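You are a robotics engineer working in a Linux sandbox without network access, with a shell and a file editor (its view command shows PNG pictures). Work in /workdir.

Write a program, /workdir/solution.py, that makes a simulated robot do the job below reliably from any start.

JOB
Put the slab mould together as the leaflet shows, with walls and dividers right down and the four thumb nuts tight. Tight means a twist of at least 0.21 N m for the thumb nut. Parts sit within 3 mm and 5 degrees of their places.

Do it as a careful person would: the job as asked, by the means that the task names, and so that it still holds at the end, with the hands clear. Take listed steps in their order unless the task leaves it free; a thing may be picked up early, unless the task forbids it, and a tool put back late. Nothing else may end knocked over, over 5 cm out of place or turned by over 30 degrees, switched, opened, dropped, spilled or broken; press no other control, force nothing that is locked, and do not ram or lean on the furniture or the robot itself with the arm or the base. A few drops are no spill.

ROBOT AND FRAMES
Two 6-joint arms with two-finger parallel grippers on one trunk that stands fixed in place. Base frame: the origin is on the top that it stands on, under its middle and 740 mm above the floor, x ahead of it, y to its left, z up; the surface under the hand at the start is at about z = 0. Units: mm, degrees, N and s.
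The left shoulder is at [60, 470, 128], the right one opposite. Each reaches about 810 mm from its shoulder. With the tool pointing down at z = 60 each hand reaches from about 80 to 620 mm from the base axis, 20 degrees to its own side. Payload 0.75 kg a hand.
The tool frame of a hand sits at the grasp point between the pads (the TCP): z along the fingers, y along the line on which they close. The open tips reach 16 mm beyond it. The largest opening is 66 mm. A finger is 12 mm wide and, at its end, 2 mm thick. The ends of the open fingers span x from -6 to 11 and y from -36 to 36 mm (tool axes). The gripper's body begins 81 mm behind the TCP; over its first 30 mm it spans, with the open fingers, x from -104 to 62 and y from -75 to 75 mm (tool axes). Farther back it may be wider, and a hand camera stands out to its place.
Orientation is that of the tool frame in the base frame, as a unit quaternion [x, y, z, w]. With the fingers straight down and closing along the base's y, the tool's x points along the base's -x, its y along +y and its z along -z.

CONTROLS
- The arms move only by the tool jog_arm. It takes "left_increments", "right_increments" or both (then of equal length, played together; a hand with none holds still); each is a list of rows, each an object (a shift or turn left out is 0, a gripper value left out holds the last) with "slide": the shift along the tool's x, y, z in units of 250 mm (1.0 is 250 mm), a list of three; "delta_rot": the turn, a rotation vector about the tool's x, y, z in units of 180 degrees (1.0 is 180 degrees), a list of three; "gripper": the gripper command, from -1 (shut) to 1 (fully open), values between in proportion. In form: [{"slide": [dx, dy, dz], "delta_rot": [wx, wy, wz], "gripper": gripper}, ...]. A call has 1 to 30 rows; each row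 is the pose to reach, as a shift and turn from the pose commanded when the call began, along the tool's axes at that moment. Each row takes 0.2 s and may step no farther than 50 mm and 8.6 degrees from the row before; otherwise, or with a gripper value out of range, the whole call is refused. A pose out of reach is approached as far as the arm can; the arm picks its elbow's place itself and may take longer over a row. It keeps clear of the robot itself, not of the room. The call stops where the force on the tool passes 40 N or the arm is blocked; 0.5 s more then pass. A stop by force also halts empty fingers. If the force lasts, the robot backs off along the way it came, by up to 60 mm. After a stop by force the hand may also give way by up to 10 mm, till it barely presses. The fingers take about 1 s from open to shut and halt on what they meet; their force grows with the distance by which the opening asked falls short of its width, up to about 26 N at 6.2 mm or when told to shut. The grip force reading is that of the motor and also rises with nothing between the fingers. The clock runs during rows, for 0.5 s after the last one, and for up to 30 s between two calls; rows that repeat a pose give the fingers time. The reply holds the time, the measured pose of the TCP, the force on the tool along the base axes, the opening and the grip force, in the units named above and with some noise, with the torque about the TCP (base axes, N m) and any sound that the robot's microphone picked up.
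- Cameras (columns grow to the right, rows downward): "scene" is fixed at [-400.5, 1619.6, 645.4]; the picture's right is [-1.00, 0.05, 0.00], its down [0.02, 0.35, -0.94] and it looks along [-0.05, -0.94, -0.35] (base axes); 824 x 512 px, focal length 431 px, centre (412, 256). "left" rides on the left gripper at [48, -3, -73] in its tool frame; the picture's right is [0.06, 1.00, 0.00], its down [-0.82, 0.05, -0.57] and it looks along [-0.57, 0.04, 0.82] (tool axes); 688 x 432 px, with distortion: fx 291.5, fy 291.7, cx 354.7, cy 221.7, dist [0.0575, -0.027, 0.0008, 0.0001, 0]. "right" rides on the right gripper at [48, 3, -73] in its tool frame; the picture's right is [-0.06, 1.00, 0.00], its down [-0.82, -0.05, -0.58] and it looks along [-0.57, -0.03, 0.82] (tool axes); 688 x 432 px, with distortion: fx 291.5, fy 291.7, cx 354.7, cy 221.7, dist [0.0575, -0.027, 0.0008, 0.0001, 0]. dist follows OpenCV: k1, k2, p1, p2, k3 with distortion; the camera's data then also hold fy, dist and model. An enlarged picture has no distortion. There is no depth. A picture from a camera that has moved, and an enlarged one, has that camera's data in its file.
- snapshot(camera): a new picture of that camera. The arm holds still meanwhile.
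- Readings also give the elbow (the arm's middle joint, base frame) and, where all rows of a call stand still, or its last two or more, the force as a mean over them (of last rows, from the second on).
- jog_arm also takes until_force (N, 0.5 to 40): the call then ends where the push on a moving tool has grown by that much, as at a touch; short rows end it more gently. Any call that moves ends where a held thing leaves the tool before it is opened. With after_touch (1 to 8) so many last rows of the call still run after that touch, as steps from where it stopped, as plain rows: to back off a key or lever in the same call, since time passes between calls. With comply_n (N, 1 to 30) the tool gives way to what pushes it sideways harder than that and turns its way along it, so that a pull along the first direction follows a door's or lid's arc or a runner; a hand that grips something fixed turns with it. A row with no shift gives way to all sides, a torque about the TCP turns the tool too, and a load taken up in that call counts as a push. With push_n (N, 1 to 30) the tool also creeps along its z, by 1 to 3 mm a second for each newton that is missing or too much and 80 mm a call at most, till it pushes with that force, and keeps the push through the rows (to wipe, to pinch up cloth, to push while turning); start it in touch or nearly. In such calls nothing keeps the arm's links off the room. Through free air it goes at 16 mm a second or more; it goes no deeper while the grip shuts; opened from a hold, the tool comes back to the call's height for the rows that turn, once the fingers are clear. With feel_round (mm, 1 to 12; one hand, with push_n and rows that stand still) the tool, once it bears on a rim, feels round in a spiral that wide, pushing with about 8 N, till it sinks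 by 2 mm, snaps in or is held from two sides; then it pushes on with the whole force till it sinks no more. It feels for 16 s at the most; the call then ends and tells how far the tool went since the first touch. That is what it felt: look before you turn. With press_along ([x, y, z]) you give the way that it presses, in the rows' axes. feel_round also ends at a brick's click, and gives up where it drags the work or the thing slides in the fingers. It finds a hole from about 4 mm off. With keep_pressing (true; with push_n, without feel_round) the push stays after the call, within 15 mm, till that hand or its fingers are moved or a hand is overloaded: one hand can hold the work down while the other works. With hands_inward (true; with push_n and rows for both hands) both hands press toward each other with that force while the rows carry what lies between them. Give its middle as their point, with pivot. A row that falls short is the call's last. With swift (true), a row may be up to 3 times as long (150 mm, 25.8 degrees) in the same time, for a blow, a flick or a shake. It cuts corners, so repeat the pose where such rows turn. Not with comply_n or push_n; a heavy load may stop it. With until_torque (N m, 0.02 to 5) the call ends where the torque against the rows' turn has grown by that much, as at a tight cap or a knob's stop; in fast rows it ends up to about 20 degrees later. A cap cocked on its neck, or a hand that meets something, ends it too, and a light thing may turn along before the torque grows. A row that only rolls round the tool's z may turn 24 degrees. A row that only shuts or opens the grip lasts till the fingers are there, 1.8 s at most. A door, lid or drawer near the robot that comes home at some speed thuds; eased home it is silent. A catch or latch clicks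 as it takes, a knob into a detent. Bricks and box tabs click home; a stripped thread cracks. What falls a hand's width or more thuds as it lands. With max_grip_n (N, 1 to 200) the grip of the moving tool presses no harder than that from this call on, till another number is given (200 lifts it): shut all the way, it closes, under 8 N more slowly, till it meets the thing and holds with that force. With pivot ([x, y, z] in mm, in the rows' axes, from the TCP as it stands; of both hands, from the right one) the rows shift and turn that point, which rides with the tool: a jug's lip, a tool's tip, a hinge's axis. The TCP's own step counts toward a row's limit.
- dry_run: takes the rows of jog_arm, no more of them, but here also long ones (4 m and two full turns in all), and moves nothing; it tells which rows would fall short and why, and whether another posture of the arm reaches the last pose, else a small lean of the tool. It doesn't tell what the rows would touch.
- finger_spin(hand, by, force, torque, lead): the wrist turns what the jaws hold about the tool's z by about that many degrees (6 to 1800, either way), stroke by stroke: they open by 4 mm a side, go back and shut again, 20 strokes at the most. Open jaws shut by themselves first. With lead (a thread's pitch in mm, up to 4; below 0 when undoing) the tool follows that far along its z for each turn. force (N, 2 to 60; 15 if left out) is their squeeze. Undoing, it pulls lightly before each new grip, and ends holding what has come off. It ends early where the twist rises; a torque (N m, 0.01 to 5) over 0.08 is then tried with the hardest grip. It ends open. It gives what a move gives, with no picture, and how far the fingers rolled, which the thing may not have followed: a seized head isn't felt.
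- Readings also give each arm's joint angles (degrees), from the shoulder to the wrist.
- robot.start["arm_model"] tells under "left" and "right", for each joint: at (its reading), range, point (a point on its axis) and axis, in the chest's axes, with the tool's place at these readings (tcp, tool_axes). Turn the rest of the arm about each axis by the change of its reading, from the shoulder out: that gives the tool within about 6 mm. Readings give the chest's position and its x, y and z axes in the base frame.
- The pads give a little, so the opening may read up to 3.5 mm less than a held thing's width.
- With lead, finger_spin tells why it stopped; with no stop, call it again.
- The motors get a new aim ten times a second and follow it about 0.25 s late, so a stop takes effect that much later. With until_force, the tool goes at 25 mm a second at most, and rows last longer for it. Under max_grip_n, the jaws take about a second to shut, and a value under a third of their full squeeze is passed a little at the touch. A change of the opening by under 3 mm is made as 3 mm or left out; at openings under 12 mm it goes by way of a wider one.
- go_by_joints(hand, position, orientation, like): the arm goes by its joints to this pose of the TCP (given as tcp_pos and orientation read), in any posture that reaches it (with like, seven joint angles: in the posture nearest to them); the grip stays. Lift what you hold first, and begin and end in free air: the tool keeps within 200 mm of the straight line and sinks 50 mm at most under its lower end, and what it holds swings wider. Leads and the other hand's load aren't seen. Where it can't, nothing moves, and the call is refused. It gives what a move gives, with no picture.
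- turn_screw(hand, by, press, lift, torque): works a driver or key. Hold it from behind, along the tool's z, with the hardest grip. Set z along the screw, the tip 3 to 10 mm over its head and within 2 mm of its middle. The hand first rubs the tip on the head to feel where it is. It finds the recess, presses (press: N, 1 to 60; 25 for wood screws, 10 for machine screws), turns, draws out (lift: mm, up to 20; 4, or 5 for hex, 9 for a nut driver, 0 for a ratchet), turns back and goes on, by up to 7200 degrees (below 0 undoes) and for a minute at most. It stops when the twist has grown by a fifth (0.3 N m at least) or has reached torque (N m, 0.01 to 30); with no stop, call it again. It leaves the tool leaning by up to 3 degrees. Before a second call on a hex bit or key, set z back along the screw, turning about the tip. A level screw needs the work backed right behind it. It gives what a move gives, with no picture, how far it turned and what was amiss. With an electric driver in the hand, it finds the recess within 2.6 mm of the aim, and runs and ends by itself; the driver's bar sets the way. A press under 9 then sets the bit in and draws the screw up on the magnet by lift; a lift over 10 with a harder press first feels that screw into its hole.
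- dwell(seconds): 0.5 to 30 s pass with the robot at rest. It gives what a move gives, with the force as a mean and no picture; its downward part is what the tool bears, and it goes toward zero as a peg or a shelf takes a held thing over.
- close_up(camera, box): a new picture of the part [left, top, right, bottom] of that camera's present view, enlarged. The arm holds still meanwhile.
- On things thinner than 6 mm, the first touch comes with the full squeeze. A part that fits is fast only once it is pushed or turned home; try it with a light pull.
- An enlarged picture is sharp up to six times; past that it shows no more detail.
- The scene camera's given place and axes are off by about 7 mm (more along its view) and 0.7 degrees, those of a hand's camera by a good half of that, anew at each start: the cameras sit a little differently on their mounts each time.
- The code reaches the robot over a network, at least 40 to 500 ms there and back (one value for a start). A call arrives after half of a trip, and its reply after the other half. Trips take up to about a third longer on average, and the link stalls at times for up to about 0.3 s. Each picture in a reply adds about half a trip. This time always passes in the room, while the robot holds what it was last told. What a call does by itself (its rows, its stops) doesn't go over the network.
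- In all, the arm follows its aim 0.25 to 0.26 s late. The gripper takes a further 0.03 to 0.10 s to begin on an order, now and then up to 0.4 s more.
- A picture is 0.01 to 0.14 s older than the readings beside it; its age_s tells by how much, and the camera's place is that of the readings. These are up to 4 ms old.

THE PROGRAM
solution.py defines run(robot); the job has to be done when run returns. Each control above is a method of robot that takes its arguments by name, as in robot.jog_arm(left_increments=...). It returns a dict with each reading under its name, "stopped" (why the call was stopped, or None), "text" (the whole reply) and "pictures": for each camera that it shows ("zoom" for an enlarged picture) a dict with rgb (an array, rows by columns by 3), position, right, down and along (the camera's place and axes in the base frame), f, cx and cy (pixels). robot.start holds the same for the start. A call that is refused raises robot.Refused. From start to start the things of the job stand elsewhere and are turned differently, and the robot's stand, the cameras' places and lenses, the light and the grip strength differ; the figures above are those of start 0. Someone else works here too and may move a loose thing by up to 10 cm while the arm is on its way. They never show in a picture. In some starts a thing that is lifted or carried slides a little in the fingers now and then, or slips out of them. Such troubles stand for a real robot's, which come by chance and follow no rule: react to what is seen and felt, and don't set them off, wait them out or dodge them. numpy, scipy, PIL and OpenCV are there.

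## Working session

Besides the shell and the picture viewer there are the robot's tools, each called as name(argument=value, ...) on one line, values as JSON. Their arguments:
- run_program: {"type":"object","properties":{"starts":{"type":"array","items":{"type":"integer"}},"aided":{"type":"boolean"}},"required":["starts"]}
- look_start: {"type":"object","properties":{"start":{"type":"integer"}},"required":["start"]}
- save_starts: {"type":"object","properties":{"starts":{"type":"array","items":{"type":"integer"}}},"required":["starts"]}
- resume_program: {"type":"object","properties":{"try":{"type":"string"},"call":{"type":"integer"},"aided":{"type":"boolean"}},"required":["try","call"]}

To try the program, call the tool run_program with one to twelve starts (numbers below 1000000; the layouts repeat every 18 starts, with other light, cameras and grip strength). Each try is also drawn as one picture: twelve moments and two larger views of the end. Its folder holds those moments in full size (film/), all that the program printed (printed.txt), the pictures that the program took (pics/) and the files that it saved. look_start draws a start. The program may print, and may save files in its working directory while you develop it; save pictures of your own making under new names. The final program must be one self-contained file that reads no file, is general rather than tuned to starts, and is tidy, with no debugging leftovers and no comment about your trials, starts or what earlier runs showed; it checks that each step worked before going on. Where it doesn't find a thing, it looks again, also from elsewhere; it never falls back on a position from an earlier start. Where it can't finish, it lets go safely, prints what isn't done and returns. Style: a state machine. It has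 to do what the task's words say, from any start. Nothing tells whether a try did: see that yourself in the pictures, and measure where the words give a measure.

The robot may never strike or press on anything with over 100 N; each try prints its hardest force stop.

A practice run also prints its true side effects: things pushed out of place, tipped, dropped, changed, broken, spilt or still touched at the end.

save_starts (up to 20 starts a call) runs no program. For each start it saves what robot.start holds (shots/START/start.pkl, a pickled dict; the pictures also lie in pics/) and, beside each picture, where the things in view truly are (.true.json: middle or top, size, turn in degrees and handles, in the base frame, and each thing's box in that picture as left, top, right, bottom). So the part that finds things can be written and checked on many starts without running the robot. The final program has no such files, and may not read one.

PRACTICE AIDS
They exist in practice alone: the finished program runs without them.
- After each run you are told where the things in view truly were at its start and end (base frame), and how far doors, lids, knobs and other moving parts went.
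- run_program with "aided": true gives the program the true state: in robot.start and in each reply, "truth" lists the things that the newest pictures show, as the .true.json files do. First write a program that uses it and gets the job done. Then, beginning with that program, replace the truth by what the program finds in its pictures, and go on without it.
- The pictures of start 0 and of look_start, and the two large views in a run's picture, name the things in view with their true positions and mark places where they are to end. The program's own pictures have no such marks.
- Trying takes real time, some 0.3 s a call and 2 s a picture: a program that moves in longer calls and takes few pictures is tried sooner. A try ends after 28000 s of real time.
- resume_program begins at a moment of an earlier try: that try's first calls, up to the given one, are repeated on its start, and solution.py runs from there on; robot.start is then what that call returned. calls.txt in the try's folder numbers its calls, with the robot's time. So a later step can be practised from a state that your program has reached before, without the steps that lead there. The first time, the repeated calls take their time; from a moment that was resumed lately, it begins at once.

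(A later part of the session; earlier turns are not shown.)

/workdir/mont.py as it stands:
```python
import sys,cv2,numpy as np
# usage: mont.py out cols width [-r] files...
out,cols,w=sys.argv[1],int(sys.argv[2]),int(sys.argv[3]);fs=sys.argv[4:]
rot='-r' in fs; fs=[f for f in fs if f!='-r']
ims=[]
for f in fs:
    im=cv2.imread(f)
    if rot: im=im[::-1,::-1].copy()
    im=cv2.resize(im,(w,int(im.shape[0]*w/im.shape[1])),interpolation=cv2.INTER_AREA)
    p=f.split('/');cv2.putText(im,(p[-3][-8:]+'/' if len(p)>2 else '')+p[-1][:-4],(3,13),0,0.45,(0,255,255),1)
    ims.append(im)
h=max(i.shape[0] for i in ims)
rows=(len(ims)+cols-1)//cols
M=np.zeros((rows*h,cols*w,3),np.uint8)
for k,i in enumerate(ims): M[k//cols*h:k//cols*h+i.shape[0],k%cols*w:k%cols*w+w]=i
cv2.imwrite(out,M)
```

```bash
cd /workdir && for s in 6002 6005 6009; do echo "##### $s"; grep -v -E '^ *[0-9]+ +(obs|steer|leaflet|wiggle|askew|cpu)' runs/028_start$s/log.txt | grep -v ' truth' | sed -n '/DROP/,$p' | grep -v -E 'found (long|short)' | cut -c1-150 | head -60; done
```

```text
##### 6002
 246 DROP after 141
 248 TROUBLE Slipped('injected') ['carry:2529', 'bring:2830']
 248 == find_plate left end wall call 146
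 260   found end wall s0.92 432 145 5 tilt 90 | true ('432 153 6', 90)
 260 == pick_plate left end wall call 152
 273  pick 80 flat w50 op66 hand tilt 1 x2 plate tilt 90
 279   opening 49.1 off 3.4 4.1 1.3 0.1 -0.3 0.9
 279 == rest_plate left end wall call 161
 296 == find_plate left end wall call 169
 308   found end wall s0.87 299 335 31 tilt 90 | true ('296 340 32', 90)
 308 == pick_plate left end wall call 175
 325  pick 19 right w32 op52 hand tilt 52 x-58 plate tilt 90
 330   opening 16.2 off -2.8 -4.7 2.1 -1.2 -0.1 -1.5
 330 == rest_plate left end wall call 184
 339 == find_plate left end wall call 189
 351   found end wall s0.87 291 331 51 tilt 0 | true ('289 336 51', 180)
 351 == pick_plate left end wall call 195
 365  pick 1 direct w12 op32 hand tilt 10 x3 plate tilt 1
 370   opening 11.3 off -1.0 -0.3 -1.3 0.2 0.3 -0.0
 373 == carry left end wall call 204
 381 == insert_plate left end wall call 207
 414 == check_plate left end wall call 229
 419 == choose left end wall call 232
 419 == pick_plate right end wall call 232
 426  pick 0 direct w12 op32 hand tilt 0 x-2 plate tilt 0
 432   opening 11.2 off 0.5 -0.3 -1.4 -0.1 -0.1 0.1
 435 == carry right end wall call 242
 442 DROP after 105
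 443 TROUBLE Slipped('injected') ['carry:2529', 'bring:2830']
 443 == find_plate right end wall call 246
 454   found end wall s0.88 302 -202 45 tilt 51 | true ('308 -195 46', 48)
 454 == pick_plate right end wall call 252
 469  pick 3 direct w25 op45 hand tilt 22 x-2 plate tilt 50
 480   opening 17.1 off 0.8 1.6 0.1 0.5 -0.3 0.4
 482 == carry right end wall call 262
 492 TROUBLE Slipped('the end wall is no longer between the fingers') ['carry:2529', 'bring:2825', 'bring:1872', '_observe:2657', 'observe:1856']
 492 == find_plate right end wall call 265
 504   found end wall s0.90 176 -16 77 tilt 14 | true ('180 -12 78', 14)
 504 == pick_plate right end wall call 271
 508  pick 0 direct w12 op32 hand tilt 14 x-3 plate tilt 14
 513   opening 11.2 off 0.0 0.0 -1.2 0.1 -0.1 -0.1
 516 == carry right end wall call 280
 519 == insert_plate right end wall call 283
 546 == check_plate right end wall call 300
 552 TROUBLE MouldMoved('the mould is not where it was') ['check_plate:2546', 'seated:1938', '_observe:2657', 'observe:1857', 'locate:1840', 'vs:2654'
 552 == find_mould right end wall call 303
 564 == check_plate right end wall call 307
 570 TROUBLE MouldMoved('the mould is not where it was') ['check_plate:2546', 'seated:1938', '_observe:2657', 'observe:1857', 'locate:1840', 'vs:2654'
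 570 == find_mould right end wall call 309
 580 == check_plate right end wall call 313
 585 TROUBLE MouldMoved('the mould is not where it was') ['check_plate:2546', 'seated:1938', '_observe:2657', 'observe:1857', 'locate:1840', 'vs:2654'
 585 == find_mould right end wall call 315
 595 == check_plate right end wall call 319
 601 TROUBLE MouldMoved('the mould is not where it was') ['check_plate:2546', 'seated:1938', '_observe:2657', 'observe:1857', 'locate:1840', 'vs:2654'
 601 == find_mould right end wall call 321
 610 == check_plate right end wall call 325
 616 TROUBLE MouldMoved('the mould is not where it was') ['check_plate:2546', 'seated:1938', '_observe:2657', 'observe:1857', 'locate:1840', 'vs:2654'
 616 == find_mould right end wall call 327
 626 == check_plate right end wall call 331
 632 TROUBLE MouldMoved('the mould is not where it was') ['check_plate:2546', 'seated:1938', '_observe:2657', 'observe:1857', 'locate:1840', 'vs:2654'
##### 6005
 250 DROP after 143
 252 TROUBLE Slipped('injected') ['carry:2529', 'bring:2830']
 252 == find_plate left end wall call 125
 266   found end wall s0.94 403 204 5 tilt 90 | true ('400 204 6', 90)
 266 == pick_plate left end wall call 131
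 277  pick 83 flat w50 op66 hand tilt 0 x16 plate tilt 90
 284   opening 48.8 off 0.1 -0.2 1.6 -0.1 -0.0 -0.3
 284 == rest_plate left end wall call 140
 300 == find_plate left end wall call 147
 312   found end wall s0.91 261 348 30 tilt 90 | true ('257 348 32', 90)
 312 == pick_plate left end wall call 153
 322  pick 21 right w32 op52 hand tilt 52 x-58 plate tilt 90
 327  STOP left None 207 375 42 ["left hand out of reach, approached as far as the arm can: row 5 (row 5: the arm would meet the robot's body; short b
 330   opening 52.2 off 1.1 26.9 21.2 0.0 0.1 -0.1
 330 TROUBLE Lost('the end wall is not between the fingers') ['pick_plate:2514', 'pinch_plate:2779', 'pinch_plate:1760']
 330 == find_plate left end wall call 163
 348   found end wall s0.84 261 348 31 tilt 90 | true ('257 348 32', 90)
 348 == pick_plate left end wall call 171
 366  pick 21 right w32 op52 hand tilt 52 x-58 plate tilt 90
 370  STOP left None 205 377 41 ["left hand out of reach, approached as far as the arm can: row 5 (row 5: the arm would meet the robot's body; short b
 373   opening 52.2 off 3.4 25.4 21.1 -0.0 0.2 -0.4
 373 TROUBLE Lost('the end wall is not between the fingers') ['pick_plate:2514', 'pinch_plate:2779', 'pinch_plate:1760']
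 373 == find_plate left end wall call 181
 391   found end wall s0.89 260 348 30 tilt 90 | true ('257 348 32', 90)
 391 == pick_plate left end wall call 189
 403  pick 20 direct w32 op52 hand tilt 54 x-39 plate tilt 90
 407  STOP left stopped in row 6 (left hand): the force on the tool changed by as much as was asked; the commanded pose now lies on the row's line, as
 411   opening 52.2 off 8.7 28.5 26.5 -0.2 -0.2 1.4
 411 TROUBLE Lost('the end wall is not between the fingers') ['pick_plate:2514', 'pinch_plate:2779', 'pinch_plate:1760']
 411 == find_plate left end wall call 199
 428   found end wall s0.83 261 344 31 tilt 90 | true ('257 344 32', 90)
 428 == pick_plate left end wall call 207
 448  pick 21 right w32 op52 hand tilt 52 x-58 plate tilt 90
 452  STOP left None 206 374 42 ["left hand out of reach, approached as far as the arm can: row 5 (row 5: the arm would meet the robot's body; short b
 456   opening 52.2 off 2.8 24.8 20.6 0.2 -0.1 -0.1
 456 TROUBLE Lost('the end wall is not between the fingers') ['pick_plate:2514', 'pinch_plate:2779', 'pinch_plate:1760']
 456 == find_plate left end wall call 217
 473   found end wall s0.89 261 344 31 tilt 90 | true ('257 344 32', 90)
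 473 == pick_plate left end wall call 225
 489  pick 21 right w32 op52 hand tilt 52 x-58 plate tilt 90
 494  STOP left None 207 373 42 ["left hand out of reach, approached as far as the arm can: row 5 (row 5: the arm would meet the robot's body; short b
 497   opening 52.2 off 1.8 25.7 20.8 0.3 -0.1 0.1
 497 TROUBLE Lost('the end wall is not between the fingers') ['pick_plate:2514', 'pinch_plate:2779', 'pinch_plate:1760']
 497 == find_plate left end wall call 235
 515   found end wall s0.85 261 344 31 tilt 90 | true ('257 344 32', 90)
 515 == pick_plate left end wall call 243
 533  pick 20 direct w32 op52 hand tilt 54 x-39 plate tilt 90
 537  STOP left stopped in row 6 (left hand): the force on the tool changed by as much as was asked; the commanded pose now lies on the row's line, as
 540   opening 52.2 off 9.3 28.1 25.7 -0.2 -0.4 1.1
 540 TROUBLE Lost('the end wall is not between the fingers') ['pick_plate:2514', 'pinch_plate:2779', 'pinch_plate:1760']
 540 == find_plate left end wall call 253
 558   found end wall s0.84 261 341 30 tilt 90 | true ('257 341 32', 90)
 558 == pick_plate left end wall call 261
 572  pick 21 right w32 op52 hand tilt 52 x-58 plate tilt 90
 576  STOP left None 207 371 42 ["left hand out of reach, approached as far as the arm can: row 5 (row 5: the arm would meet the robot's body; short b
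 580   opening 52.2 off 2.5 25.3 21.0 -0.4 0.3 -0.1
 580 TROUBLE Lost('the end wall is not between the fingers') ['pick_plate:2514', 'pinch_plate:2779', 'pinch_plate:1760']
 580 == give_up left end wall call 271
 584 == finish left end wall call 273
 591 END 2 {} cpu 75
##### 6009
 266 DROP after 63
 267 TROUBLE Slipped('injected') ['carry:2529', 'bring:2830']
 267 == find_plate left end wall call 134
 285   found end wall s0.92 328 285 51 tilt 1 | true ('333 287 51', 0)
 285 == pick_plate left end wall call 141
 300  pick 0 direct w12 op32 hand tilt 1 x2 plate tilt 1
 306   opening 11.2 off -0.4 -0.3 -0.7 -0.1 0.1 -0.7
 308 == carry left end wall call 150
 314 == insert_plate left end wall call 153
 339 == check_plate left end wall call 170
 343 == choose left end wall call 173
 343 == pick_plate right end wall call 173
 350  pick 0 direct w12 op32 hand tilt 5 x2 plate tilt 5
 355   opening 11.2 off 0.4 0.8 -1.6 0.1 -0.2 0.3
 358 == carry right end wall call 183
 367 DROP after 132
 368 TROUBLE Slipped('injected') ['carry:2529', 'bring:2830']
 368 == find_plate right end wall call 188
 382   found end wall s0.84 312 -207 53 tilt 13 | true ('315 -205 51', 13)
 382 == pick_plate right end wall call 194
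 398  pick 6 direct w12 op32 hand tilt 13 x44 plate tilt 13
 411   opening 31.7 off -0.2 -7.4 35.9 0.0 -0.1 -0.4
 411 TROUBLE Lost('the end wall is not between the fingers') ['pick_plate:2514', 'pinch_plate:2779', 'pinch_plate:1760']
 411 == find_plate right end wall call 204
 426   found end wall s0.88 312 -206 52 tilt 1 | true ('315 -205 51', 0)
 426 == pick_plate right end wall call 211
 435  pick 2 direct w12 op32 hand tilt 0 x2 plate tilt 0
 449   opening 32.0 off 0.3 0.6 36.0 -0.1 -0.0 0.0
 449 TROUBLE Lost('the end wall is not between the fingers') ['pick_plate:2514', 'pinch_plate:2779', 'pinch_plate:1760']
 449 == find_plate right end wall call 221
 463   found end wall s0.92 313 -206 52 tilt 1 | true ('315 -204 51', 0)
 463 == pick_plate right end wall call 228
 475  pick 0 direct w12 op32 hand tilt 1 x2 plate tilt 1
 489   opening 32.0 off -0.9 -0.3 36.6 0.1 -0.2 -0.1
 489 TROUBLE Lost('the end wall is not between the fingers') ['pick_plate:2514', 'pinch_plate:2779', 'pinch_plate:1760']
 489 == find_plate right end wall call 238
 503   found end wall s0.86 312 -209 52 tilt 7 | true ('315 -204 51', 0)
 503 == pick_plate right end wall call 245
 516  pick 0 direct w12 op32 hand tilt 8 x2 plate tilt 8
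 529   opening 32.0 off -1.2 4.3 34.5 0.2 -0.1 0.1
 529 TROUBLE Lost('the end wall is not between the fingers') ['pick_plate:2514', 'pinch_plate:2779', 'pinch_plate:1760']
 529 == find_plate right end wall call 255
 544   found end wall s0.89 312 -211 51 tilt 1 | true ('315 -209 51', 0)
 544 == pick_plate right end wall call 262
 563  pick 0 direct w12 op32 hand tilt 1 x3 plate tilt 1
 576   opening 32.0 off -0.8 -0.1 38.2 0.0 -0.2 0.2
 576 TROUBLE Lost('the end wall is not between the fingers') ['pick_plate:2514', 'pinch_plate:2779', 'pinch_plate:1760']
 576 == find_plate right end wall call 272
 591   found end wall s0.90 312 -210 52 tilt 1 | true ('315 -208 51', 0)
 591 == pick_plate right end wall call 279
 603  pick 18 direct w12 op32 hand tilt 1 x44 plate tilt 1
 607  STOP right stopped in row 6 (right hand): the force on the tool passed its limit at 40 N (the readings are from after the stop); the commanded p
 609   opening 32.0 off 0.2 0.6 33.3 0.0 0.6 -0.1
 609 TROUBLE Lost('the end wall is not between the fingers') ['pick_plate:2514', 'pinch_plate:2779', 'pinch_plate:1760']
 609 == find_plate right end wall call 288
 625   found end wall s0.94 312 -210 52 tilt 0 | true ('315 -208 51', 0)
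 625 == pick_plate right end wall call 296
 633  pick 18 direct w12 op32 hand tilt 2 x44 plate tilt 2
 646   opening 32.0 off 1.0 1.0 36.1 -0.4 0.2 -0.1
 646 TROUBLE Lost('the end wall is not between the fingers') ['pick_plate:2514', 'pinch_plate:2779', 'pinch_plate:1760']
```

```bash
cd /workdir && ls runs/028_start5006/*pinched* runs/028_start5008/*pinched* runs/028_start600*/*pinched* runs/028_start*/*slip* | tr '\n' ' '; grep -c TROUBLE runs/028_start*/log.txt; for s in 5001 5003 5011 1010 1016 2005 3006; do echo "## $s"; grep -E 'TROUBLE| pick [1-9]|  opening.* [2-9][0-9]\.' runs/028_start$s/log.txt | grep -v injected| cut -c1-140; done
```

```text
runs/028_start1010/003_79_slip.jpg runs/028_start1010/025_203_slip.jpg runs/028_start1010/043_309_slip.jpg runs/028_start1010/063_429_slip.jpg runs/028_start1010/079_534_slip.jpg runs/028_start1010/097_644_slip.jpg runs/028_start1016/003_91_slip.jpg runs/028_start1016/018_172_slip.jpg runs/028_start1016/039_275_slip.jpg runs/028_start1016/057_387_slip.jpg runs/028_start1016/075_480_slip.jpg runs/028_start1016/091_565_slip.jpg runs/028_start2005/068_480_slip.jpg runs/028_start5001/003_94_slip.jpg runs/028_start5001/021_233_slip.jpg runs/028_start5003/003_128_slip.jpg runs/028_start5003/019_231_slip.jpg runs/028_start5006/003_74_slip.jpg runs/028_start5006/007_108_pinched.jpg runs/028_start5006/008_116_slip.jpg runs/028_start5006/012_151_pinched.jpg runs/028_start5006/017_200_pinched.jpg runs/028_start5006/022_236_pinched.jpg runs/028_start5006/033_298_slip.jpg runs/028_start5006/037_338_pinched.jpg runs/028_start5006/041_373_pinched.jpg runs/028_start5006/045_409_pinched.jpg runs/028_start5006/049_444_pinched.jpg runs/028_start5006/053_472_pinched.jpg runs/028_start5006/057_501_pinched.jpg runs/028_start5006/061_527_pinched.jpg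 runs/028_start5006/065_556_pinched.jpg runs/028_start5008/003_91_slip.jpg runs/028_start5008/007_132_pinched.jpg runs/028_start5008/008_141_slip.jpg runs/028_start5008/012_169_pinched.jpg runs/028_start5008/023_222_slip.jpg runs/028_start5008/027_250_pinched.jpg runs/028_start5008/043_326_pinched.jpg runs/028_start5008/062_419_pinched.jpg runs/028_start5008/081_519_pinched.jpg runs/028_start5008/101_613_pinched.jpg runs/028_start5011/003_101_slip.jpg runs/028_start5011/019_192_slip.jpg runs/028_start6002/030_239_pinched.jpg runs/028_start6002/031_248_slip.jpg runs/028_start6002/035_279_pinched.jpg runs/028_start6002/040_330_pinched.jpg runs/028_start6002/045_370_pinched.jpg runs/028_start6002/058_432_pinched.jpg runs/028_start6002/059_443_slip.jpg runs/028_start6002/063_480_pinched.jpg runs/028_start6002/064_492_slip.jpg runs/028_start6002/068_513_pinched.jpg runs/028_start6005/027_240_pinched.jpg runs/028_start6005/028_252_slip.jpg runs/028_start6005/032_284_pinched.jpg runs/028_start6005/037_330_pinched.jpg runs/028_start6005/041_373_pinched.jpg runs/028_start6005/045_411_pinched.jpg runs/028_start6005/049_456_pinched.jpg runs/028_start6005/053_497_pinched.jpg runs/028_start6005/057_540_pinched.jpg runs/028_start6005/061_580_pinched.jpg runs/028_start6009/015_148_slip.jpg runs/028_start6009/019_191_pinched.jpg runs/028_start6009/032_258_pinched.jpg runs/028_start6009/033_267_slip.jpg runs/028_start6009/037_306_pinched.jpg runs/028_start6009/048_355_pinched.jpg runs/028_start6009/049_368_slip.jpg runs/028_start6009/053_411_pinched.jpg runs/028_start6009/057_449_pinched.jpg runs/028_start6009/061_489_pinched.jpg runs/028_start6009/065_529_pinched.jpg runs/028_start6009/069_576_pinched.jpg runs/028_start6009/073_609_pinched.jpg runs/028_start6009/077_646_pinched.jpg runs/028_start6009/081_688_pinched.jpg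 runs/028_start1010/log.txt:6
runs/028_start1016/log.txt:6
runs/028_start2005/log.txt:4
runs/028_start3006/log.txt:6
runs/028_start5001/log.txt:4
runs/028_start5003/log.txt:2
runs/028_start5006/log.txt:11
runs/028_start5008/log.txt:4
runs/028_start5011/log.txt:2
runs/028_start6002/log.txt:10
runs/028_start6005/log.txt:8
runs/028_start6009/log.txt:11
## 5001
 125  pick 1 direct w16 op36 hand tilt 0 x-2 plate tilt 0
 260 TROUBLE Lost('the side wall is not where it was') ['pick_plate:2512', '_locate:2673', 'locate:1382']
 299  pick 13 right w16 op36 hand tilt 41 x62 plate tilt 41
 344  pick 2 direct w16 op26 hand tilt 0 x-3 plate tilt 0
 447 TROUBLE Lost('the end wall is not where it was') ['pick_plate:2514', '_locate:2673', 'locate:1382']
## 5003
 159  pick 20 direct w16 op36 hand tilt 32 x-1 plate tilt 0
 332  pick 1 direct w12 op32 hand tilt 15 x3 plate tilt 11
 439  pick 1 direct w12 op32 hand tilt 10 x-2 plate tilt 1
## 5011
 124  pick 4 direct w16 op26 hand tilt 10 x-2 plate tilt 0
 226  pick 19 right w37 op57 hand tilt 52 x116 plate tilt 90
 360  pick 12 direct w16 op36 hand tilt 0 x-2 plate tilt 180
## 1010
 299  pick 1 direct w12 op32 hand tilt 10 x-2 plate tilt 0
 332  pick 1 direct w12 op32 hand tilt 10 x-2 plate tilt 0
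## 1016
 275 TROUBLE Slipped('a part slipped out of the fingers') ['pick_plate:2519', 'rise:2799', 'line:770', 'follow:751', 'play:736']
## 2005
 480 TROUBLE Slipped('a part slipped out of the fingers') ['pick_plate:2519', 'rise:1120', 'line:770', 'follow:751', 'play:736']
## 3006
  82 TROUBLE MouldMoved('the mould is not where it was') ['carry:2529', 'bring:2815', 'bring:1872', '_observe:2657', 'observe:1857', 'locate
 135 TROUBLE Lost('the side wall is not where it was') ['pick_plate:2820', 'pick_plate:2512', '_locate:2673', 'locate:1382']
 227  pick 1 direct w12 op32 hand tilt 10 x-2 plate tilt 0
 293  pick 1 direct w12 op32 hand tilt 11 x-2 plate tilt 5
 311 TROUBLE MouldMoved('the mould is not where it was') ['carry:2529', 'bring:2815', 'bring:1872', '_observe:2657', 'observe:1857', 'locate
 385 TROUBLE Lost('the long divider is not where it was') ['pick_plate:2820', 'pick_plate:2512', '_locate:2673', 'locate:1382']
 466  pick 3 direct w4 op24 hand tilt 18 x3 plate tilt 3
 566 TROUBLE MouldMoved('the mould is not where it was') ['carry:2529', 'bring:2815', 'bring:1872', '_observe:2657', 'observe:1857', 'locate
 645 TROUBLE Lost('the short divider is not where it was') ['pick_plate:2820', 'pick_plate:2512', '_locate:2673', 'locate:1382']
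 667  pick 1 direct w4 op24 hand tilt 10 x2 plate tilt 4
```

```bash
cd /workdir && grep -E 'found|pick |opening' runs/028_start6009/log.txt | sed -n '/ 382 /,/ 489 /p' | cut -c1-120; python3 mont.py v/a.jpg 2 800 runs/028_start5006/008_116_slip.jpg runs/028_start5008/008_141_slip.jpg runs/028_start6002/064_492_slip.jpg runs/028_start6005/037_330_pinched.jpg
```

```text
 382   found end wall s0.84 312 -207 53 tilt 13 | true ('315 -205 51', 13)
 382   found long divider s0.87 327 -224 44 tilt 3 | true ('330 -223 43', 3)
 382   found short divider s0.86 327 -183 45 tilt 0 | true ('330 -181 43', 0)
 398  pick 6 direct w12 op32 hand tilt 13 x44 plate tilt 13
 411   opening 31.7 off -0.2 -7.4 35.9 0.0 -0.1 -0.4
 426   found end wall s0.88 312 -206 52 tilt 1 | true ('315 -205 51', 0)
 426   found long divider s0.89 328 -217 44 tilt 8 | true ('331 -215 43', 8)
 426   found short divider s0.88 329 -173 44 tilt 0 | true ('331 -172 43', 0)
 435  pick 2 direct w12 op32 hand tilt 0 x2 plate tilt 0
 449   opening 32.0 off 0.3 0.6 36.0 -0.1 -0.0 0.0
 463   found end wall s0.92 313 -206 52 tilt 1 | true ('315 -204 51', 0)
 463   found long divider s0.84 329 -214 43 tilt 0 | true ('331 -212 43', 0)
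 463   found short divider s0.88 329 -174 45 tilt 1 | true ('331 -172 43', 0)
 475  pick 0 direct w12 op32 hand tilt 1 x2 plate tilt 1
 489   opening 32.0 off -0.9 -0.3 36.6 0.1 -0.2 -0.1
```

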